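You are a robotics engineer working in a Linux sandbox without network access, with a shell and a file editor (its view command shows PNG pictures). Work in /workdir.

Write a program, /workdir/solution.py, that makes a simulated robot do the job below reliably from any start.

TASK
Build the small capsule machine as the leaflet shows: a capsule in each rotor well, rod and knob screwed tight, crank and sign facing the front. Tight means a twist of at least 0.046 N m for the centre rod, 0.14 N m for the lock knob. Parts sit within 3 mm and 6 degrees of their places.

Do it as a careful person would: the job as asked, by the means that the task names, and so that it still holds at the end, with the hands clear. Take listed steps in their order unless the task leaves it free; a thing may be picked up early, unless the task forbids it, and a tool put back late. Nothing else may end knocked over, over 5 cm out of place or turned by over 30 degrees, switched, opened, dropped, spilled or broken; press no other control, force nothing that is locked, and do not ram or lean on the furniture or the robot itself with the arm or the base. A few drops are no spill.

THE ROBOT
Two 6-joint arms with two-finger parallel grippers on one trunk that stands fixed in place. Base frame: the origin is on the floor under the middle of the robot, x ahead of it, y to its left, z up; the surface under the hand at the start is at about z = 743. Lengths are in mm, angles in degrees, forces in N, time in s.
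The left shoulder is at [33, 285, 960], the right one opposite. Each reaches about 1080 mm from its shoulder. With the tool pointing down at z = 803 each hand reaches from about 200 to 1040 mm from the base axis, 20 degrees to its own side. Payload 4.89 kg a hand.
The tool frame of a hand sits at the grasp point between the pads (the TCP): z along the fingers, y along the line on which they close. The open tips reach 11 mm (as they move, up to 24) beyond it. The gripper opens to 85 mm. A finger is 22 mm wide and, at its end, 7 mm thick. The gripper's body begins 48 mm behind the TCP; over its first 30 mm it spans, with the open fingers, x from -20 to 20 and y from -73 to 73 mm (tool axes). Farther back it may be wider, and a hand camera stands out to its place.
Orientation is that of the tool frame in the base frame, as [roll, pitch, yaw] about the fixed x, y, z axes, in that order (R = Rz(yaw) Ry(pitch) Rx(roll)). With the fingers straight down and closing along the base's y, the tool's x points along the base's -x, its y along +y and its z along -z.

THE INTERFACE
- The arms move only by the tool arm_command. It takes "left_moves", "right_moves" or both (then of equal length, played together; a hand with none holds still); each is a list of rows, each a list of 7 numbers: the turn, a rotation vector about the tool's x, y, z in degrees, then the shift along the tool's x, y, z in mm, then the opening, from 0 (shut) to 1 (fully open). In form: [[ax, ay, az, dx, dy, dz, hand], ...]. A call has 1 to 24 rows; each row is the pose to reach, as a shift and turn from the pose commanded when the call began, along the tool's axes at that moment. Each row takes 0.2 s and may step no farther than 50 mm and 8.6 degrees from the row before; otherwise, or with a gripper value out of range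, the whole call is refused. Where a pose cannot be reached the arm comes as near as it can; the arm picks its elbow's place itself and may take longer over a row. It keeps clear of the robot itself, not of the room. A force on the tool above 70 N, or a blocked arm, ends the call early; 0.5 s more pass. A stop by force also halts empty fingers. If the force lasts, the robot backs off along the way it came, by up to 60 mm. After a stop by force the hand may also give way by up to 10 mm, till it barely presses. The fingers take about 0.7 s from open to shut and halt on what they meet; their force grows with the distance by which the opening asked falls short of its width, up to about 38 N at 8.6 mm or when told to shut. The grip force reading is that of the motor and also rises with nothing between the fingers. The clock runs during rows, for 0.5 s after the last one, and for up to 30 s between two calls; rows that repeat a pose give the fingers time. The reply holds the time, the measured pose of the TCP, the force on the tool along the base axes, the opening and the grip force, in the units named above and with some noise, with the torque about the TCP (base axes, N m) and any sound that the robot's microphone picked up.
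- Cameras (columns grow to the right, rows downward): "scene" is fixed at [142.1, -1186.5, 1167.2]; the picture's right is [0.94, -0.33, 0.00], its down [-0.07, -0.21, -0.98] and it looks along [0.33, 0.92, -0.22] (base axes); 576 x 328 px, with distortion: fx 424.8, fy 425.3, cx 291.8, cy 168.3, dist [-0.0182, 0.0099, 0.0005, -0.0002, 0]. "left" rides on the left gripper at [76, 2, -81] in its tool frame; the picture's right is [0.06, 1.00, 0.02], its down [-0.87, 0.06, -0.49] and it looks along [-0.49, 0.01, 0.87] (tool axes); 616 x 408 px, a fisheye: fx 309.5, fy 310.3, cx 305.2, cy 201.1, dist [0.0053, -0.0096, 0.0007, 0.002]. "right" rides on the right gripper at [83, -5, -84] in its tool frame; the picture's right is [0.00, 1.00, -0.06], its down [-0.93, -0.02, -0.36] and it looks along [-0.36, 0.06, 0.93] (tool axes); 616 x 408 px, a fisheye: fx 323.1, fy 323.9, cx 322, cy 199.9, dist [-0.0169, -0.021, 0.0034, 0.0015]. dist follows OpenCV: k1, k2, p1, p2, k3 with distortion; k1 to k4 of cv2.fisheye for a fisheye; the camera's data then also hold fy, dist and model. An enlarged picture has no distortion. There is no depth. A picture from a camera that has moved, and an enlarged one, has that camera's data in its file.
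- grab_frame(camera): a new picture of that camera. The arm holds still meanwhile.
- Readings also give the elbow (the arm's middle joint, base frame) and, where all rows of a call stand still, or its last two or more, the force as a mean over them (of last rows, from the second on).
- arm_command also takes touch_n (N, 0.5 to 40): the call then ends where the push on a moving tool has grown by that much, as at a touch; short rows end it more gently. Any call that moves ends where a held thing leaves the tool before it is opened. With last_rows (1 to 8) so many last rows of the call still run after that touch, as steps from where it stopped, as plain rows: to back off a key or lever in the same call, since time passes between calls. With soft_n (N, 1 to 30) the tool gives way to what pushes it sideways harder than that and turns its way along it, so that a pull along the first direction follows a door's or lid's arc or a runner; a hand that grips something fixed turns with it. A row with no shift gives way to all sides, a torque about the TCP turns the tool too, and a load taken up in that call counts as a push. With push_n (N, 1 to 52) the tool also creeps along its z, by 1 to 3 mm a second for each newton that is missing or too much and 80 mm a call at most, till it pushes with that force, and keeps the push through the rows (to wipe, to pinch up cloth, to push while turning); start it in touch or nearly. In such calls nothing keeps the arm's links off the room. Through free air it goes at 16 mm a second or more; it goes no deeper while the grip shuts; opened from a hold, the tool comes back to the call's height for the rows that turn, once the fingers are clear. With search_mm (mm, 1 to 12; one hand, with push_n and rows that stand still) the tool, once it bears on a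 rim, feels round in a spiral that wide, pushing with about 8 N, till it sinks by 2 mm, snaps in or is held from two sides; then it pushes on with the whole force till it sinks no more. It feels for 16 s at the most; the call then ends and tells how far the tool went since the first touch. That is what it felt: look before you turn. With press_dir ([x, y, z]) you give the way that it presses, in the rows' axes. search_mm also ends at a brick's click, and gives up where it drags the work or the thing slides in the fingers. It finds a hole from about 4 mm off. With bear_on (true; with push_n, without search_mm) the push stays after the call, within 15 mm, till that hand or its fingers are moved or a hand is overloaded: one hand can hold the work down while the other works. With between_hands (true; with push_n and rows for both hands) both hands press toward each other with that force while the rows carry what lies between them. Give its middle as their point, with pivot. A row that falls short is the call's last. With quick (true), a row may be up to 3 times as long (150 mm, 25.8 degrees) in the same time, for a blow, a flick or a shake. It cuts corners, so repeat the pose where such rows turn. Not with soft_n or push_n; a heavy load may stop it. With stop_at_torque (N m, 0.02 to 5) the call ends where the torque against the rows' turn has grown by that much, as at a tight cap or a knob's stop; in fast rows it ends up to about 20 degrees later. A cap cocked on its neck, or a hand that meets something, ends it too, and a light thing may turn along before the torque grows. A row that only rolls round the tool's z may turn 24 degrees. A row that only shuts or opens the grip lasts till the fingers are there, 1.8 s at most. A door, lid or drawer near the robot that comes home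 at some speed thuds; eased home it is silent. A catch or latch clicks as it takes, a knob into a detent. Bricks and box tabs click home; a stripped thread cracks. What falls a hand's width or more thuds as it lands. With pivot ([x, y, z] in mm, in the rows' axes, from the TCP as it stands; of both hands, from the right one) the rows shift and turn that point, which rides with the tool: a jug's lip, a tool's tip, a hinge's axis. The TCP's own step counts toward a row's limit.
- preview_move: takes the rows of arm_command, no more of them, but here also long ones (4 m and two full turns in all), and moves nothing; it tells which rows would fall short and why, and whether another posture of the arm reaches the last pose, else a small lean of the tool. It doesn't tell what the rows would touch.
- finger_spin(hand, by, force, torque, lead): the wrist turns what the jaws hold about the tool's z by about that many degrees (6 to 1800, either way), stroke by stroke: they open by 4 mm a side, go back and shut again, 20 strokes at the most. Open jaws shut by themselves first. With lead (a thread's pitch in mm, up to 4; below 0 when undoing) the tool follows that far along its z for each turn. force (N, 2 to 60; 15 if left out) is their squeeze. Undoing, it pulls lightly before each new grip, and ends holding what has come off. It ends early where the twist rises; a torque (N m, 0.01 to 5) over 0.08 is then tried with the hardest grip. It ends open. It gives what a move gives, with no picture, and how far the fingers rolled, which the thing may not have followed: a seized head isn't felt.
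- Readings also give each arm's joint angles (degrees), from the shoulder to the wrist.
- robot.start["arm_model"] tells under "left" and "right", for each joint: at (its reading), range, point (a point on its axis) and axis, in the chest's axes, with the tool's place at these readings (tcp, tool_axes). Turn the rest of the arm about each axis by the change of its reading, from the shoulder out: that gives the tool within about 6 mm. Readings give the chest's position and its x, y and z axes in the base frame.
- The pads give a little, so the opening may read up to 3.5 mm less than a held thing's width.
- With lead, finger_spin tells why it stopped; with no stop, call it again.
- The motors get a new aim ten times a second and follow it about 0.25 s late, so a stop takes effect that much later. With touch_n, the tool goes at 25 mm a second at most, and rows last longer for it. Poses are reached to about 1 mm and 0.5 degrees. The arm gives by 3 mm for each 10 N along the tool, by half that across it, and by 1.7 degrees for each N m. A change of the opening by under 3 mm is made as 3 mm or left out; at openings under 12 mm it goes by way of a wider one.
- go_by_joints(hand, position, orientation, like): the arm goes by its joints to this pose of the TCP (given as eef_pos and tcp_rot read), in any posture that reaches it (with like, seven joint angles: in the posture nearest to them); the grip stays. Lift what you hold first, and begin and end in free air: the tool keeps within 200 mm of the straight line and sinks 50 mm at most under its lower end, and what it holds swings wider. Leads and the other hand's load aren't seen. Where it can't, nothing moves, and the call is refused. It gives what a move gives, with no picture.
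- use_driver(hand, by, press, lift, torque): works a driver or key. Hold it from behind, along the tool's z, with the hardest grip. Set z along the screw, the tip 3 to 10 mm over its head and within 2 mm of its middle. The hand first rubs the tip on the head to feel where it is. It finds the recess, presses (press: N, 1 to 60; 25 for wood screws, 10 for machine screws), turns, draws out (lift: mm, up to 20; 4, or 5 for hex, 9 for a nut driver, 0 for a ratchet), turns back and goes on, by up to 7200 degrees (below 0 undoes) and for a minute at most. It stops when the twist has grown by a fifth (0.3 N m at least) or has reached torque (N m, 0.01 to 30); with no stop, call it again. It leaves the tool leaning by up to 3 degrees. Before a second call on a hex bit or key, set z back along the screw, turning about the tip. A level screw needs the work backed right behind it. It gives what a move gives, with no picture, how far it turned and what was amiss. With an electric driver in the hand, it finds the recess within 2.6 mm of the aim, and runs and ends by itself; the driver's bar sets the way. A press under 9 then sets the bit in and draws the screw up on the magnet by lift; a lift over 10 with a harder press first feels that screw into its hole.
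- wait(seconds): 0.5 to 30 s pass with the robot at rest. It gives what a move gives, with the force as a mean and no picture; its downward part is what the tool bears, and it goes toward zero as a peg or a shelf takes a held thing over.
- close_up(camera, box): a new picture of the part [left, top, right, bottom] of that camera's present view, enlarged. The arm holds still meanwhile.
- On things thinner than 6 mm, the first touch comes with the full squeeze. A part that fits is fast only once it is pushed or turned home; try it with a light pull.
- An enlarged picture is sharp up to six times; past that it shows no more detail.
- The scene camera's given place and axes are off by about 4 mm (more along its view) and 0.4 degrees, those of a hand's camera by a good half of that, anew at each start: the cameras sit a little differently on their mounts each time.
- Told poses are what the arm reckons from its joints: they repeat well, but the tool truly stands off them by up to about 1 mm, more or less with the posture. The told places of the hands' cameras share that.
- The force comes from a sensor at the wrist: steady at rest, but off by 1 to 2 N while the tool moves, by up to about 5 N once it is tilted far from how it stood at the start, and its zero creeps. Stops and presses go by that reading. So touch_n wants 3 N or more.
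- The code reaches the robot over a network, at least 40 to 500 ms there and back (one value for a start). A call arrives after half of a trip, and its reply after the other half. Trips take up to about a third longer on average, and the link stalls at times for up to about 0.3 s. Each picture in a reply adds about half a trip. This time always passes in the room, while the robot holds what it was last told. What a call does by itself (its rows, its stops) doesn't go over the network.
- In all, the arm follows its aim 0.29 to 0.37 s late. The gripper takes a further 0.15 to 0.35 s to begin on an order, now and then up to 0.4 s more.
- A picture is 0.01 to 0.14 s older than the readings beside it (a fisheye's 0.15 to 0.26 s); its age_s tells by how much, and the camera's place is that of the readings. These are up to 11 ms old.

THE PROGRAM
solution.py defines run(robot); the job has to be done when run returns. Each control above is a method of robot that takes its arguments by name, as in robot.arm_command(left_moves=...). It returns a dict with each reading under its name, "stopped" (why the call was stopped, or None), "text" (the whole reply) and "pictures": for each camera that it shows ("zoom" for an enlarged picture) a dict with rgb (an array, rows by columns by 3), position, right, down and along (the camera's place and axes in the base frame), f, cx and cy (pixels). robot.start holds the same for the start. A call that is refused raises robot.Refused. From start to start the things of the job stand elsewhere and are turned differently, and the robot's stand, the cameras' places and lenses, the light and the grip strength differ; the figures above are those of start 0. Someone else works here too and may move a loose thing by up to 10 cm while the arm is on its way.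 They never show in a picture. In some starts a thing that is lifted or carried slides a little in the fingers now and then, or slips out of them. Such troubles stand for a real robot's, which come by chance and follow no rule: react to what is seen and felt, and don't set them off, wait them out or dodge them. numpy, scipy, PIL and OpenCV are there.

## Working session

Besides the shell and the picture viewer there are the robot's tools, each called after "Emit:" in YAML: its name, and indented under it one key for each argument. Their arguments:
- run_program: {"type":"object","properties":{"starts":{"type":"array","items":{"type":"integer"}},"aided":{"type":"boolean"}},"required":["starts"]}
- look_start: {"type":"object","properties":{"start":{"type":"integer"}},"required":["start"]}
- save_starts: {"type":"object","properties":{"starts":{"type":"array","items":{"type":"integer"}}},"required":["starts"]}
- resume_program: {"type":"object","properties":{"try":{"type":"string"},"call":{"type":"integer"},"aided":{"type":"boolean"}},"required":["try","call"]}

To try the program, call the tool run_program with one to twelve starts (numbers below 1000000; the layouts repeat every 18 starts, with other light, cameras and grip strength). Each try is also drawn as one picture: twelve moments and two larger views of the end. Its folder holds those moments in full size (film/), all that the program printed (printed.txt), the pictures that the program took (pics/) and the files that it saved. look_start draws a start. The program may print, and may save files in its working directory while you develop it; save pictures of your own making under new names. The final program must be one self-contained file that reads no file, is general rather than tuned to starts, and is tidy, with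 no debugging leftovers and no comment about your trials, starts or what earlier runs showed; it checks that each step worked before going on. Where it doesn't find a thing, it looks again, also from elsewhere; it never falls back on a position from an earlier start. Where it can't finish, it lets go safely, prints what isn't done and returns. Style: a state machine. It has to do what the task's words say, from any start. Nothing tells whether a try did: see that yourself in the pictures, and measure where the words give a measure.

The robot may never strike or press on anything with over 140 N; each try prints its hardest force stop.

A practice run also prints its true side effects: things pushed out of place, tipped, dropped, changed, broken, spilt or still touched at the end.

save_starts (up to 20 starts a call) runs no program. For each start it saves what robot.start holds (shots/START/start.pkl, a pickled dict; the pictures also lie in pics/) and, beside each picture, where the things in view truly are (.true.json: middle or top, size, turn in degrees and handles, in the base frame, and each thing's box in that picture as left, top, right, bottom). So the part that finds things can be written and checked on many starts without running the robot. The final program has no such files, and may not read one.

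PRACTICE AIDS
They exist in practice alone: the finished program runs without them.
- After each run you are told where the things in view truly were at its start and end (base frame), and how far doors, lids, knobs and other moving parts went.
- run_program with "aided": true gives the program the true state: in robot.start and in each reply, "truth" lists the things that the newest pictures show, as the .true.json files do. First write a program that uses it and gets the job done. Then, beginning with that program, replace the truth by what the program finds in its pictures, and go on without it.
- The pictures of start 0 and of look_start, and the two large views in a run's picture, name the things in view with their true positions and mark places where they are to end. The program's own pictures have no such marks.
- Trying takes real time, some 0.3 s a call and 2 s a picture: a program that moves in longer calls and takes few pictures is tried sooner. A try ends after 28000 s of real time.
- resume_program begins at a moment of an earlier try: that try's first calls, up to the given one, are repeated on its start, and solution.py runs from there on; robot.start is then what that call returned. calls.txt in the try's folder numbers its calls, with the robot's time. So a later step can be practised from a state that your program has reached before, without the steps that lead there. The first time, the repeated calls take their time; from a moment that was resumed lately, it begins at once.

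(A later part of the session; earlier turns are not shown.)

```bash
cd /workdir && cat src/f_room.py
```

```text
# ---------------------------------------------------------------- free space

def ball_gap(a, b):
    return (length(a[:, None, :3] - b[:, :3]) - a[:, None, 3] - b[:, 3]).min()


def hand_balls(hand, tool):
    centres = [(0, 0, -10), (0, 0, -65), (0, 0, -140), hand.told_mount[:3, 3] + (6, 0, -16)]
    return np.c_[carry(tool, centres), (62, 75, 45, 32)]


ARM_MARGIN = 25.0


class Room:
    """The table, the things on it, and the ways that are free among them."""

    def __init__(self, hands, table):
        self.hands, self.table, self.scale, self.things = hands, table, 1.0, []
        self.machine = {}  # the things that are built so far, with their poses in the housing's frame
        self.borders = None  # far, left, right and near; walls stand at the first two
        self.misses = []  # things that a close look did not bear out

    def named(self, name):
        return [thing for thing in self.things if thing.name == name]

    def loose(self, name):
        return [thing for thing in self.named(name) if thing not in self.machine]

    def built(self, name):
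        return [body for body in self.machine if body.name == name]

    def model(self, name):
        return Body(SHAPES[name], np.eye(4), self.scale, name)

    def forget(self, name):
        self.things = [thing for thing in self.things if thing.name != name]
        self.machine = {body: seat for body, seat in self.machine.items() if body.name != name}

    def but(self, changes):
        """A copy of the room with some things replaced by others, or gone where the other is None."""
        room = copy.copy(self)
        room.things = [changes.get(thing, thing) for thing in self.things if changes.get(thing, thing)]
        room.machine = {changes.get(body, body): seat for body, seat in self.machine.items()}
        return room

    def cloud(self, *left_out):
        """Points on all things but those left out; the machine counts as one thing."""
        if any(thing in self.machine for thing in left_out):
            left_out += tuple(self.machine)
        return np.vstack([np.zeros((0, 3))] + [thing.skin for thing in self.things if thing not in left_out])

    def gap(self, hand, tool, width, cloud, load=None):
        """The least distance from the hand, its arm and its load to the points, the walls and the table."""
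        body, links = hand.body(tool, width), hand.links(tool)
        corners = body.world([corner for s in body.shape.solids for corner in itertools.product(*zip(s.low, s.high))])
        balls, walls = np.vstack(links[1:]), self.borders[:2]
        gaps = [body.distance(cloud, 30), 2 + 2 * (corners[:, 2].min() - self.table),
                (walls[:, 3] - balls[:, :3] @ walls[:, :3].T - balls[:, 3:]).min() - 15,
                (walls[:, 3] - corners @ walls[:, :3].T).min() - 15,
                (balls[:, 2] - balls[:, 3]).min() - self.table - 10,
                2 * ball_gap(hand_balls(hand, tool)[1:], np.vstack(links[:2]))]
        high = cloud[cloud[:, 2] > (balls[:, 2] - balls[:, 3]).min() - 40]
        if len(high):
            gaps.append(ball_gap(balls, np.c_[high[::3], np.full(len(high[::3]), 10)]))
        if load is not None:
            gaps += [load.distance(cloud, 30), load.bottom - self.table]
        return min(gaps)

    def arm_gap(self, hand, tool, other_tool=None):
        other = hand.other
        other_tool = other.pose if other_tool is None else other_tool
        return ball_gap(np.vstack([*hand.links(tool), hand_balls(hand, tool)]),
                        np.vstack([*other.links(other_tool), hand_balls(other, other_tool)]))

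    def allows(self, hand, tool, width, cloud, margin):
        return hand.reaches(tool, reserve=8) and self.gap(hand, tool, width, cloud) > margin

    def route(self, hand, goal):
        """The corners of the lowest free way to the goal, or None."""
        start, cloud, width = hand.aim, self.cloud(hand.load), max(hand.width, hand.opening)

        def gaps(tool):
            load = hand.load and hand.load.moved(tool @ hand.hold)
            return np.array([self.gap(hand, tool, width, cloud, load), self.arm_gap(hand, tool)])

        ends = [(tool[:3, 3], gaps(tool) - 1.5) for tool in (start, goal)]

        def passes(tool, margin):
            needed = np.min([gap + margin / 70 * length(tool[:3, 3] - end) for end, gap in ends]
                            + [(margin, ARM_MARGIN)], 0)
            near_end = min(length(tool[:3, 3] - end) for end, _ in ends) < 30
            return (near_end or hand.reaches(tool, reserve=-9)) and (gaps(tool) > needed).all()

        def corner(tool, height, pull):
            return pose(unit((hand.base - tool[:3, 3]) * (1, 1, 0)) * pull + Z * max(0.0, height - tool[2, 3])) @ tool

        ways, top = [[goal]], max(start[2, 3], goal[2, 3])
        for pull, rise in itertools.product((0, -100, 90, -220, 200), (15, 50, 100, 160, 230, 300)):
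            ways.append([corner(start, top + rise, pull), corner(goal, top + rise, pull), goal])
            if pull:
                ways.append([shift(z=30) @ start, *ways[-1][:2], shift(z=30) @ goal, goal])
        for tool, lean in itertools.product((start, goal), (45, 90)):
            outward = turn(Z, heading(tool[:3, 3] - hand.base)) @ turn(Y, -lean) @ POINTING_DOWN
            ways.append([hand.rolled(pose(tool[:3, 3]) @ outward, hand.roll(tool)), goal])
        for margin, way in itertools.product((20, 8, 2), ways):
            if all(passes(tool, margin) for a, b in zip([start] + way, way) for tool in hand.path(a, b, 25, 12)):
                return way
        return None

    def places(self, body, count):
        """Poses in which the body could rest clear of the other things: roomy spots near the middle come first."""
        spots = grid(450, 20) + (600, 0, self.table)
        foot = np.r_[body.middle[:2], body.bottom if body.pose[2, 2] < 0.99 else body.pose[2, 3]]
        reach = length((body.skin - foot)[:, :2]).max()
        space = KDTree(self.cloud(body)[:, :2]).query(spots[:, :2])[0] - reach
        inside = (self.borders[:, 3] - spots @ self.borders[:, :3].T - (100, 100, 100, 30)).min(1) - reach
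        cost = length(spots[:, :2] - (540, 0)) - 3 * np.minimum(space, 70)
        cost[(space < 6) | (inside < 0)] = np.inf
        poses = []
        for _ in range(count):
            if np.isfinite(cost.min()):
                spot = spots[cost.argmin()]
                cost[length(spots - spot) < 70] = np.inf
                poses += [pose(spot) @ turn(Z, angle) @ pose(-foot) @ body.pose
                          for angle in sorted(range(-150, 181, 30), key=abs)]
        return poses

    def first_allowed(self, hand, tools):
        cloud = self.cloud(hand.load)
        return next((tool for tool in tools if self.allows(hand, tool, FULL_WIDTH, cloud, 25)), None)

    def parking(self, hand):
        tools = [hand.rolled(pose((hand.base[0] + 320, aside * hand.base[1], self.table + 330)) @ POINTING_DOWN, 0)
                 for aside in np.arange(1.0, 0.1, -0.1)]
        tool = self.first_allowed(hand, tools)
        return tools[-1] if tool is None else tool

    def viewpoints(self, hand, target, cost, distances, dips, keep_from=()):
        """The free tool poses from which the camera sees the target, by their cost(azimuth, dip, distance)."""
        cloud, outward = self.cloud(), heading(target - hand.base)
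        options = itertools.product(outward + np.arange(-150, 151, 15), dips, distances)
        for azimuth, dip, distance in sorted(options, key=lambda o: cost(*o) + abs(o[0] - outward) / 200):
            tool = hand.looking(target, distance, azimuth, dip)
            eye = (tool @ hand.mount)[:3, 3]
            if (self.allows(hand, tool, FULL_WIDTH, cloud, 25)
                    and not any(leaflet.hides(target[None], eye)[0] for leaflet in self.named("leaflet"))
                    and all(self.arm_gap(hand, tool, other) > ARM_MARGIN + 20 for other in keep_from)):
                yield tool


# ---------------------------------------------------------------- planning

BACK_OFF = 55.0
STAND_OFF = 140.0
LIFT = 35.0
SET_DOWN = np.array([LIFT * Z, 10 * Z, 0 * Z])
MARGINS = (8.0, 3.0, 0.7)


@dataclass
class Plan:
    """How one hand takes a part and where it brings it: to its seat on a base, to the other hand or to the table."""

    part: Body
    hand: Hand
    grasp: Grasp
    opening: float = 0.0
    base: Body = None
    seat: np.ndarray = None
    way: np.ndarray = None
    onward: "Plan" = None  # the plan of the hand that takes the part over

    def tool(self, at):
        """The tool's pose with the part at a pose."""
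        return at @ inverse(self.hold)

    def hold(self):
        return self.grasp.hold(self.part.scale)

    @property
    def width(self):
        return self.grasp.width * self.part.scale

    def stations(self):
        """The part's poses along its way in."""
        origin = self.base.pose if self.base else np.eye(4)
        return [origin @ pose(offset) @ self.seat for offset in self.way]


def first(options):
    return next((option for option in options if option is not None), None)


def free_seats(room, step):
    """The part that the step builds on, and the places on it that are still empty."""
    base = room.built(step.base)[0]
    taken = [base.local(body.pose[:3, 3]) for body in room.built(step.part)]
    return base, [np.array(seat) * room.scale for seat in step.seats if all(length(seat - t) > 10 for t in taken)]


def fitting_grasps(step):
    """The grasps with which a part can be fitted: screws are held along their axis."""
    return [grasp for grasp in GRASPS[step.part] if grasp.tips[2, 2] < (-0.999 if step.torque else -0.7)]


def takings(room, part, margin, goal, hands=None, grasps=None):
    """The ways in which the fingers get round the part, the handiest for bringing it to a goal first."""
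    cloud, skin, parked = room.cloud(part), part.skin, {hand: room.parking(hand.other) for hand in room.hands}
    plans = [Plan(part, hand, grasp) for hand in hands or room.hands for grasp in grasps or GRASPS[part.name]]

    def cost(plan):
        take, put, hand = plan.tool(part.pose), plan.tool(goal), plan.hand
        return plan.grasp.cost + 4 * hand.stretch(take) + 2 * hand.stretch(put) ** 4 + abs(hand.roll(take)) / 150

    for plan in sorted((plan for plan in plans if plan.tool(part.pose)[2, 2] < 0.4), key=cost):
        tool = plan.tool(part.pose)
        poses = [tool @ shift(z=-back) for back in (0, BACK_OFF / 2, BACK_OFF)] + [shift(z=LIFT) @ tool]
        opening = first(width for width in np.minimum(FULL_WIDTH, (plan.width + 18, plan.width + 10))
                        if all(room.allows(plan.hand, p, width, cloud, margin) for p in poses)
                        and plan.hand.body(tool, width).distance(skin) > 0.7)
        if opening and all(room.arm_gap(plan.hand, shift(z=up) @ tool, parked[plan.hand]) > 15 for up in (0, 130)):
            yield replace(plan, opening=opening)


def putting(room, plan, seats, margin, spare=0.0):
    """The plan with the first seat that the hand gets to, cut short by up to the spare length where it would touch."""
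    hand, part, back = plan.hand, plan.part, unit(plan.way[-2] - plan.way[-1])
    cloud, others = room.cloud(part), room.cloud(part, plan.base)
    for seat, short in itertools.product(seats, np.arange(0, spare + 0.1, 2)):
        cut = replace(plan, seat=seat, way=np.vstack([plan.way[:-1], plan.way[-1] + short * back]))
        tools = [plan.tool(station) for station in cut.stations()[::-1]]
        tools.append(tools[0] @ shift(z=-LIFT))
        if (all(hand.reaches(tool, reserve=8) for tool in tools)
                and all(room.gap(hand, tool, plan.width + extra, cloud) > 0.7 for tool in tools for extra in (9, 0))
                and all(hand.body(tool, plan.width + 9).distance(others) > margin for tool in tools)
                and all(part.moved(station).distance(others) > margin for station in cut.stations())):
            return cut
    return None


def seating(room, plan, step, margin, roll=0.0, count=None):
    """The plan with a free seat of the step, tried in the order in which the hand's roll is nearest, or None."""
    base, places = free_seats(room, step)
    plan = replace(plan, base=base, way=np.array(step.way) * plan.part.scale)
    seats = sorted((pose(place) @ turn(Z, angle) for place in places for angle in step.turns),
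                   key=lambda seat: abs(plan.hand.roll(plan.tool(base.pose @ seat)) - roll))
    return putting(room, plan, seats[:count], margin, step.spare)


def fitting(room, part, step, margins=MARGINS):
    """The handiest plan that brings the part straight to a seat, or None."""
    base, places = free_seats(room, step)
    return first(seating(room, plan, step, margin, 0.7 * plan.hand.roll(plan.tool(part.pose))) for margin in margins
                 for plan in takings(room, part, margin, base.pose @ pose(places[0]), grasps=fitting_grasps(step)))


def can_fit(room, part, step, margin):
    """Whether a hand could bring the part in, however it had taken it."""
    return any(seating(room, Plan(part, hand, grasp), step, margin, count=1)
               for hand in room.hands for grasp in fitting_grasps(step))


def shiftings(room, body, count, margins=MARGINS):
    """Plans that put the body down at other places on the table, one for each place."""
    plans = next(filter(None, (list(takings(room, body, margin, body.pose)) for margin in margins)), [])
    plans = [plan for hand in room.hands for plan in [plan for plan in plans if plan.hand is hand][:6]]
    parked = {hand: room.parking(hand.other) for hand in room.hands}
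    for place in room.places(body, count) if plans else ():
        if plan := first(putting(room, replace(plan, way=SET_DOWN), [place], 5.0) for plan in plans
                         if room.arm_gap(plan.hand, plan.tool(place), parked[plan.hand]) > 15):
            yield plan


def meeting(room, plan, offers):
    """The plan with the easiest pose in the air at which the other hand takes the part over by one of the offers."""
    giver, options, cloud = plan.hand, [], room.cloud(plan.part)
    across = unit((giver.other.base - giver.base) * (1, 1, 0))

    def strain(hand, tool):
        raised, sideways = tool[2, 2] + 1, tool[:3, 2] @ hand.wrist_axes(tool)[1]
        return raised ** 2 + 2 * sideways ** 4 + (hand.roll(tool) / 250) ** 2 + (hand.stretch(tool) - 0.6) ** 2

    for azimuth, dip, roll in itertools.product(range(-45, 46, 15), (-20, 0, 22, 45, 67), range(0, 360, 30)):
        axes = turn(Z, heading(across) + azimuth) @ turn(Y, dip - 90) @ POINTING_DOWN @ turn(Z, roll)
        for offer in offers:
            along = offer.tool(axes @ plan.hold)[:3, 2]
            for ahead in (500, 600, 700) if along[2] < 0.36 and along @ across < 0.1 else ():
                at = shift(ahead, 0, room.table + 320) @ axes @ plan.hold
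                if all(p.hand.reaches(p.tool(at) @ shift(z=-STAND_OFF), reserve=22) for p in (plan, offer)):
                    options.append((sum(strain(p.hand, p.tool(at)) for p in (plan, offer)), at, offer))
    for _, at, offer in sorted(options, key=lambda option: option[0]):
        if all(room.allows(p.hand, p.tool(at) @ shift(z=-back), p.opening, cloud, 20)
               and room.arm_gap(p.hand, p.tool(at) @ shift(z=-STAND_OFF), q.tool(at)) > 10
               for p, q in ((plan, offer), (offer, plan)) for back in (STAND_OFF, 0)):
            return replace(plan, seat=at, way=np.zeros((1, 3)), onward=offer)
    return None


def handing_over(room, part, step):
    """A plan in which one hand takes the part as it lies and the other takes it over and fits it, or None."""
    offers = [Plan(part, hand, grasp, min(FULL_WIDTH, grasp.width * part.scale + 18))
              for hand in room.hands for grasp in fitting_grasps(step)]
    offers = list(filter(None, (seating(room, offer, step, MARGINS[-1], count=4) for offer in offers)))
    for plan in (plan for margin in MARGINS for hand in room.hands
                 for plan in itertools.islice(takings(room, part, margin, part.pose, [hand]), 3)):
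        giver = np.vstack([plan.hand.body(plan.tool(part.pose), plan.width + extra).skin for extra in (0, 9)])
        gaps = [(min(offer.hand.body(offer.tool(part.pose), width).distance(giver, 10)
                     for width in (offer.width, offer.opening)), offer)
                for offer in offers if offer.hand is not plan.hand]
        if plan := meeting(room, plan, [offer for gap, offer in gaps if gap > max(1.5, 0.7 * best(gaps)[0])][:6]):
            return plan
    return None


def awkwardness(room, steps, most):
    """How much moving about the steps would need before their parts can go in, counted up to the most."""
    count = 0
    for step in steps:
        part = first(room.loose(step.part))
        if count < most and part and room.built(step.base) and not room.built(step.part):
            if step.part not in ("capsule", "guard"):
                if not can_fit(room, part, step, 12.0):
                    count += 9
                elif not fitting(room, part, step, margins=(3.0,)):
                    count += {"knob": 0, "plate": 2, "rod": 3, "sign": 3}.get(step.part, 1)
            base, places = free_seats(room, step)
            seated = part.moved(base.pose @ pose(places[0]))
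            room = room.but({part: seated})
            room.machine[seated] = None
    return count


def housing_move(room, steps):
    """A plan that stands the housing where the rest of the job is handier, or None."""
    handiest, least = None, awkwardness(room, steps, 30)
    log('awkward', least)  #D
    for plan in shiftings(room, room.built("housing")[0], 5) if least > 1 else ():
        moved = {body: body.moved(plan.seat @ seat) for body, seat in room.machine.items()}
        count = awkwardness(room.but(moved), steps, least)
        if count < least:
            handiest, least = plan, count
            log('  better', count, plan.seat[:2, 3], heading(plan.seat[:3, 0]))  #D
        if least <= 1:
            break
    return handiest


def relay(room, part, step, onward):
    """A plan that puts the part down where the onward planner can deal with it, or None."""
    for plan in shiftings(room, part, 6 if onward is fitting else 2):
        there = part.moved(plan.seat)
        if onward(room.but({part: there}), there, step):
            return plan
    return None


def clearing(room, part, step):
    """A plan that moves another part out of the way of this one, or None."""
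    def free(trial):
        return can_fit(trial, part, step, 5.0) and first(takings(trial, part, MARGINS[-1], part.pose))

    def distance(thing):
        return min(length(thing.middle - body.middle) - thing.radius for body in (part, *room.machine))

    others = [thing for thing in room.things if thing.name in GRASPS and thing not in (part, *room.machine)]
    for thing in sorted(others, key=distance) if not free(room) else ():
        for plan in shiftings(room, thing, 8) if free(room.but({thing: None})) else ():
            if free(room.but({thing: thing.moved(plan.seat)})):
                return plan
    return None


SHOVING_WIDTH = 6.0


def strokes(room, body, way, reach):
    """Hands with the tool poses at which the nearly shut fingers come down behind a body, push it and rise again."""
    cloud, skin = room.cloud(body), body.skin
    behind = body.middle - way * ((body.middle - skin) @ way).max()
    height = room.table + (40 if body in room.machine else 1.2)
    leans = [np.zeros(3), *(20 * ring(8)), *(40 * ring(8))]
    for lean, roll, hand in itertools.product(leans, (0, 180, 90, -90), room.hands):
        tool = pose(behind) @ turn(Z, heading(way)) @ turn(lean, 1) @ turn(Z, roll) @ POINTING_DOWN
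        tool = tool @ shift(z=-tip_reach(SHOVING_WIDTH))
        tool = pose((height - hand.body(tool, SHOVING_WIDTH).bottom) * Z - 20 * way) @ tool
        line = [pose(along * way) @ tool for along in np.linspace(0, reach + 8, 5)]
        tools = [line[0] @ shift(z=-BACK_OFF), *line, pose(-10 * way) @ line[-1] @ shift(z=-BACK_OFF)]
        if (all(room.allows(hand, tool, SHOVING_WIDTH, cloud, 1.5) for tool in tools)
                and all(hand.body(tool, SHOVING_WIDTH).distance(room.cloud()) > 2 for tool in tools[:2])
                and room.arm_gap(hand, tools[0], room.parking(hand.other)) > 15):
            yield hand, tools


def shove(room, part, step):
    """A stroke that slides a hemmed-in part, or the machine beside it, so far that the part can be fitted, or None."""
    axes = room.built("housing")[0].pose[:3, :3].T
    options = [(list(room.machine), way) for way in (axes[0], -axes[0], -axes[1])]
    options += [([part], way) for way in ring(16, *axes[:2]) if part.bottom < room.table + 5]
    for reach, (group, way) in itertools.product((40, 75, 110, 150), options):
        cloud = room.cloud(group[0])
        stages = [{body: body.moved(pose(along * way) @ body.pose) for body in group}
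                  for along in np.linspace(0, reach, 8)]
        gaps = [min(body.distance(cloud, 9) for body in stage.values()) for stage in stages]
        after, there = room.but(stages[-1]), stages[-1].get(part, part)
        inside = (room.borders[:, 3] - stages[-1][group[0]].skin @ room.borders[:, :3].T).min()
        if min(gaps) > gaps[0] - 1 and inside > 30 and first(takings(after, there, MARGINS[-1], there.pose)):
            stroke = first(strokes(room, group[0], way, reach))
            if stroke and (fitting(after, there, step) or handing_over(after, there, step)):
                return stroke
    return None


def plans_for(room, steps, may_move_housing):
    """What could be done next toward the first of the steps, the simplest first; None where it cannot."""
    step = steps[0]
    parts = room.loose(step.part)
    if may_move_housing and len(room.machine) == 1:
        yield housing_move(room, steps)
    yield from (fitting(room, part, step) for part in parts)
    yield from (clearing(room, part, step) for part in parts)
    yield from (relay(room, part, step, fitting) for part in parts if part.name not in ("rod", "sign"))
    yield from (handing_over(room, part, step) for part in parts)
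    yield from (relay(room, part, step, handing_over) for part in parts)
    if not room.built("rotor"):
        yield housing_move(room, steps)
```

```bash
cd /workdir && sed -n 1,330p src/g_job.py
```

```text
# ---------------------------------------------------------------- the job

class State(enum.Enum):
    SURVEY = enum.auto()
    CALIBRATE = enum.auto()
    INVENTORY = enum.auto()
    PLAN = enum.auto()
    APPROACH = enum.auto()
    GRIP = enum.auto()
    CARRY = enum.auto()
    SET_DOWN = enum.auto()
    SHOVE = enum.auto()
    HAND_OVER = enum.auto()
    ALIGN = enum.auto()
    INSERT = enum.auto()
    RUN_DOWN = enum.auto()
    TIGHTEN = enum.auto()
    RELEASE = enum.auto()
    PUSH_HOME = enum.auto()
    CHECK = enum.auto()
    INSPECT = enum.auto()
    RECOVER = enum.auto()
    END = enum.auto()


TOLD_TABLE_HEIGHT = 743.0
MOST_VISITS = {State.SURVEY: 9, State.PLAN: 14, State.ALIGN: 12, State.RUN_DOWN: 10, State.PUSH_HOME: 4,
               State.INSPECT: 9, State.RECOVER: 6}  # for each step


class Job:
    def __init__(self, robot):
        self.rig = Rig(robot)
        self.room = Room(self.rig.hands, TOLD_TABLE_HEIGHT)
        self.housing = Body(SHAPES["housing"], shift(z=TOLD_TABLE_HEIGHT), 0.96, "housing")
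        self.room.machine[self.housing] = np.eye(4)
        self.state, self.steps, self.visits = State.SURVEY, list(STEPS), collections.Counter()
        self.views, self.calibrated = [], False
        self.plan = self.taken_from = self.watcher = None
        self.handlers = {
            State.SURVEY: self.survey, State.CALIBRATE: self.calibrate, State.INVENTORY: self.inventory,
            State.PLAN: self.make_plan, State.APPROACH: self.approach, State.GRIP: self.grip,
            State.CARRY: self.bring, State.SET_DOWN: self.set_down, State.SHOVE: self.make_room,
            State.HAND_OVER: self.hand_over, State.ALIGN: self.align, State.INSERT: self.insert,
            State.RUN_DOWN: self.run_down, State.TIGHTEN: self.tighten, State.RELEASE: self.release,
            State.PUSH_HOME: self.push_home, State.CHECK: self.check, State.INSPECT: self.inspect,
            State.RECOVER: self.recover}

    def run(self):
        while self.state is not State.END:
            mark(self)  #D
            self.visits[self.state] += 1
            if self.visits[self.state] > MOST_VISITS.get(self.state, 20):
                break
            try:
                self.state = self.handlers[self.state]()
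            except Trouble as trouble:
                print(f"{self.state.name}: {trouble}")
                log('TROUBLE', trouble)  #D
                self.state = State.RECOVER
        self.finish()

    def finish(self):
        for tidy, hand in itertools.product((self.put_down, self.park), self.rig.hands):
            with contextlib.suppress(Trouble):
                tidy(hand)
        if self.state is State.END:
            print("The machine is built.")
        else:
            print("Not done: " + (", ".join(step.part for step in self.steps) or "the last check of the scoop"))

    @property
    def step(self):
        return self.steps[0]

    @property
    def part(self):
        return self.plan.part

    def tick_off(self, part, seat):
        """The step is done: from now on its part belongs to the machine."""
        self.room.machine[part] = pose(seat[:3, 3])
        self.steps.pop(0)
        self.visits = collections.Counter({State.INSPECT: self.visits[State.INSPECT]})

    def place_machine(self, at):
        """Stand the machine level on the table, with each part in the middle of its seat."""
        level = pose((*at[:2, 3], self.room.table)) @ turn(Z, heading(at[:3, 0]))
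        for body, seat in self.room.machine.items():
            body.pose = level @ seat

    def landmarks(self):
        """The machine's parts that show clearly."""
        names = ("housing", "hopper", "cover") if self.room.built("hopper") else ("housing", "rotor")
        return [body for body in self.room.machine if body.name in names]

    # ------------------------------------------------------------ moving

    def clear_way(self, hand, goal):
        """A free way to the goal, or None; the other hand is parked if that helps."""
        room, other = self.room, hand.other
        way = room.route(hand, goal)
        if (way is None or room.arm_gap(hand, goal) < ARM_MARGIN) and other.load is None:
            self.go(other, room.route(other, room.parking(other)))
            self.watcher = None
            way = room.route(hand, goal)
        return way

    def travel(self, hand, goal):
        self.go(hand, self.clear_way(hand, goal))

    def visit(self, hand, posts):
        """Take the open hand to the first of a few posts that it finds a way to; tells if there was one."""
        hand.opening = FULL_WIDTH
        way = first(self.clear_way(hand, post) for post in itertools.islice(posts, 0, 20, 4))
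        if way:
            self.go(hand, way)
        return bool(way)

    def go(self, hand, way):
        if way is None:
            raise Trouble(f"no free way for the {hand.name} hand")
        corners = [corner for corner in way for _ in range(2)]
        stopped = self.rig.slide(hand, *corners, step=20 if hand.load else 40, settle=1)
        if not stopped and 3 < apart(hand.pose, way[-1])[0] < 30:
            stopped = self.rig.slide(hand, way[-1])
        if stopped or apart(hand.pose, way[-1])[0] > 3:
            raise Trouble(f"the {hand.name} hand did not arrive: {stopped or 'out of reach'}")

    def park(self, hand):
        self.travel(hand, self.room.parking(hand))

    def let_go(self, hand, rise=BACK_OFF):
        hand.load = None
        self.rig.set_jaws(hand, hand.width + 9)
        self.rig.slide(hand, hand.aim @ shift(z=-rise), step=15)

    def put_down(self, hand):
        """Put what the hand holds where it was taken, or else on a free spot, or else straight down."""
        room, part = self.room, hand.load
        if part is None:
            return
        cloud = room.cloud(part)
        tools = [spot @ inverse(hand.hold) for spot in (self.taken_from, *room.places(resting(part, 0, room.table), 4))]
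        tool = first(tool for tool in tools if room.allows(hand, shift(z=4) @ tool, hand.width + 9, cloud, 0))
        with contextlib.suppress(Trouble):
            if tool is not None:
                self.travel(hand, shift(z=LIFT) @ tool)
        if hand.load is not None:
            self.rig.feel(hand, shift(z=room.table - part.bottom) @ hand.aim)
            self.let_go(hand)

    def post_watcher(self):
        """Put the other hand where its camera sees the seat from the side, out of the working arm's way."""
        plan, part, hand, posts = self.plan, self.part, self.plan.hand.other, ()
        if plan.base:
            stations = plan.stations()
            take, put = shift(z=BACK_OFF) @ plan.tool(part.pose), plan.tool(stations[0])
            busy = [take, *plan.hand.path(shift(z=100) @ take, put, 100, 45), plan.tool(stations[-1])]
            if self.step.torque:
                busy += [put @ turn(Z, angle) for angle in range(45, 360, 45)]
            target = stations[-2][:3, 3]
            own = heading(target - (put @ plan.hand.mount)[:3, 3])
            facing = heading(self.housing.pose[:3, 1])

            def cost(azimuth, dip, distance):
                behind = max(0, abs(wrap(azimuth - facing)) - 60) / 30 * (part.name in ("plate", "scoop"))
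                return np.cos(np.radians(azimuth - own)) ** 2 + behind + distance / 200 + dip / 40

            posts = self.room.viewpoints(hand, target, cost, (260, 320, 390, 470), (25, 35, 48), busy)
        self.watcher = hand if self.visit(hand, posts) else None
        if self.watcher is None:
            self.park(hand)

    # ------------------------------------------------------------ looking

    def look_from(self, hand, target, azimuths, dip, distance):
        """Bring the camera as near as may be to one of the azimuths, a dip and a distance; tells if it got there."""
        def cost(azimuth, steep, far):
            return (np.abs(wrap(azimuth - np.array(azimuths))).min() + abs(steep - dip)) / 30 + far / 60

        return self.visit(hand, self.room.viewpoints(hand, target, cost, distance + np.array([0, 60, 130]),
                                                     (35, 50, 65, 85), [hand.other.pose]))

    def look_at_machine(self, target, hands=None):
        """Close-ups from the hands, with the machine laid on them in the first hand's reckoning."""
        self.place_machine(self.housing.pose)
        views = [self.rig.close_up(hand, target, 90) for hand in hands or (self.plan.hand, self.watcher) if hand]
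        keep(self.state.name.lower() + '_' + self.step.part, views)  #D
        landmarks, centre, things = self.landmarks(), self.housing.world((0, 0, DECK)), self.room.things
        before = self.housing.pose  #D

        def lock(view, reach=6, angles=(-1.5, 0, 1.5)):
            """The share of the machine's edges that a view finds, and how the view has to move for that."""
            freedom, share = lock_on(view, landmarks, centre, things, reach, (0,), angles)
            motion = freedom.value * (share >= 0.5)
            freedom.move_to(np.zeros(7))
            return share, motion

        locks = [lock(view) for view in views]
        if any(share < 0.7 for share, _ in locks):
            if best(locks)[0] < 0.75:
                locks += [lock(view, 18, range(-39, 40, 3)) for view in views]
            self.place_machine(about(centre, inverse(twist(best(locks)[1]))) @ self.housing.pose)
            locks = [lock(view) for view in views]
        if best(locks)[0] < 0.5:
            shot('lost_machine', views, landmarks, things)  #D
            raise Trouble("the machine is not where it was")
        freedoms = [Freedom(dict.fromkeys(self.room.machine, pose(centre)), (20, 20, 1, 0, 0, 30))]
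        for view, (_, motion), spread in zip(views, locks, ((), (1.2, 1.2, 1.2, 0.15, 0.15, 0.15))):
            freedoms.append(Freedom({view: pose(centre)}, spread))
            freedoms[-1].move_to(motion)
        fit(views, landmarks, freedoms, things, (1.5, 1.2, 1.0, 0.6))
        log('machine', [s for s, _ in locks], delta(before, self.housing.pose)[[0, 1, 2, 5]], freedoms[-1].value[:3])  #D
        return views, freedoms

    def see_in_fingers(self, hand, views):
        """Find how the load has slid between the pads; gives that freedom."""
        part = hand.load
        before = part.pose  #D
        grip = Freedom({part: hand.pose @ shift(z=15)}, (6, 0.7, 6, 0.7, 8, 0.7))
        search(views, [part], grip, turns_about(Y, range(-16, 17, 2) if part.name != "capsule" else (0,)),
               grid(10, 1.0, hand.pose[:3, 0], hand.pose[:3, 2]), self.room.things, may_stay=True)
        log('in hand', merit(views, [part], self.room.things), delta(before, part.pose))  #D
        grip.spread = (6, 1.5, 6, 1.5, 8, 1.5)
        return grip

    def see_on_seat(self, part, seat, views, outward, least=0.22):
        """Lay the part on the views near its seat; gives how far it stands proud of the seat, and its tilt."""
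        part.pose = seated = self.housing.pose @ seat
        spread = (3, 3, 3) if part.name in ("capsule", "scoop") else (3, 3, 3, 1, 1, 1)
        share = search(views, [part], free(part, spread), [()], np.outer(np.arange(25), outward), self.room.things)
        log('SEATED', part.name, share, merit(views, [part], self.room.things), delta(seated, part.pose))  #D
        shot('check_' + part.name, views, [*self.landmarks(), part], self.room.things)  #D
        off = (part.pose - seated)[:3, 3]
        if share < 0.33 or merit(views, [part], self.room.things) < least or length(np.cross(off, outward)) > 7:
            raise Trouble(f"the {part.name} is not on its seat")
        return off @ outward, apart(seated, part.pose)[1]

    # ------------------------------------------------------------ states: finding the things

    def survey(self):
        """Look over the whole table, from other places each time, and find the machine."""
        rig, room = self.rig, self.room
        for hand in rig.hands:
            hand.opening = FULL_WIDTH
        self.place_machine(self.housing.pose)
        views = self.views = [rig.frame(hand) for hand in rig.hands if room.borders is None]
        stagger = (0, -1, 1)[(self.visits[State.SURVEY] - 1) % 3]
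        for ahead, aside, dip in ((820, 0.4, 60), (820, 0.9, 60), (450, 0.9, 75), (450, 0.4, 75)):
            if not self.calibrated and views:
                room.borders = table_borders(views, room.table)
            for hand in rig.hands:
                spots = [np.array([hand.base[0] + ahead + 50 * stagger, share * hand.base[1], room.table])
                         for share in np.arange(aside, 0.2, -0.1)]
                post = room.first_allowed(hand, [hand.looking(spot, 460 / np.sin(np.radians(dip)), 20 * stagger, dip)
                                                 for spot in spots])
                if post is not None:
                    self.travel(hand, post)
                    views.append(rig.frame(hand))
        keep('survey', views)  #D
        finder, known, room.things = Finder(views, room), room.things, room.named("leaflet")
        if not room.things:
            rating, leaflet = finder.leaflet()
            log('leaflet', rating, room.borders[:, 3])  #D
            room.things += [leaflet] * int(rating > 0.2)
        settings = (5.0, 2.0) if self.calibrated else (8.0, 4.0, (8, 0, 0, 20, 0.04))
        rating, housing = best(finder.within(finder.free_cells(), self.landmarks(), 2, *settings))
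        log('housing', rating, housing and (housing.pose[:3, 3], heading(housing.pose[:3, 0]), housing.scale))  #D
        if rating < 0.15:
            room.things = known or room.things
            return State.SURVEY
        room.things += room.machine
        if not self.calibrated:
            self.housing.pose, self.housing.scale = housing.pose, housing.scale
            return State.CALIBRATE
        self.place_machine(housing.pose)
        return State.INVENTORY

    def calibrate(self):
        """Measure on the housing how the cameras sit on the hands, the kit's scale and the table's height."""
        rig, room, housing = self.rig, self.room, self.housing
        target, views = housing.world((0, 0, 70)), []
        for hand in rig.hands:
            self.park(hand.other)
            for side, dip, distance in ((-85, 50, 250), (0, 85, 230), (0, 70, 450), (85, 50, 250)):
                if self.look_from(hand, target, [heading(target - hand.base) + side], dip, distance):
                    views.append(rig.close_up(hand, target, 95))
        keep('calib', views)  #D
        locks = {view: lock_on(view, [housing], target, (), 12, range(-20, 21, 4), (0,)) for view in views}
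        views = [view for view, (_, share) in locks.items() if share > 0.55]
        log('locks', [share for _, share in locks.values()])  #D
        if any(sum(view.hand is hand for view in views) < 2 for hand in rig.hands):
            return State.SURVEY
        housing.pose = max((housing.pose @ turn(Z, angle) for angle in SQUARE),
                           key=lambda turned: merit(views, [housing.moved(turned)], ()))
        postures = [locks[view][0] for view in views]
        for posture in postures:
            posture.spread = (0.35, 0.35, 0.35, 0.1, 0.1, 0.1)
        mounts = [Freedom({view: view.pose for view in views + self.views if view.hand is hand},
                          (2, 2, 5, 0.25, 0.25, 0.25)) for hand in rig.hands]
        share = fit(views, [housing], [free(housing, (9, 9, 9, 0, 0, 5, 0.04)), *mounts, *postures], (),
                    (1, 1, 1, 0.7, 0.5))
        log('calib', share, housing.scale, housing.pose[:3, 3], [m.value[:6] for m in mounts], heading(housing.pose[:3, 0]))  #D
        if share < 0.6:
            return State.SURVEY
        for hand, mount in zip(rig.hands, mounts):
            hand.mount_error = twist(mount.value)
        room.table, room.scale, self.calibrated = housing.pose[2, 3], housing.scale, True
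        return State.INVENTORY

    def inventory(self):
        room, finder = self.room, Finder(self.views, self.room)
        needed = collections.Counter(KIT) - collections.Counter(body.name for body in room.machine)
        lost = self.part.name if self.visits[State.GRIP] else None
        for name in sorted(needed, key=lambda name: name == lost):
            base, places = free_seats(room, self.step) if name == lost and self.visits[State.ALIGN] else (None, ())
            finder.add(name, needed[name], name == lost, [base.pose @ pose(place) for place in places])
        audit(self)  #D
        self.views = []
        missing = [name for name, count in needed.items() if len(room.loose(name)) < count]
        if missing:
            print("Not seen: " + ", ".join(missing))
        return State.SURVEY if missing and self.visits[State.SURVEY] < 2 else State.PLAN

    def make_plan(self):
        self.place_machine(self.housing.pose)
        if not self.steps:
```

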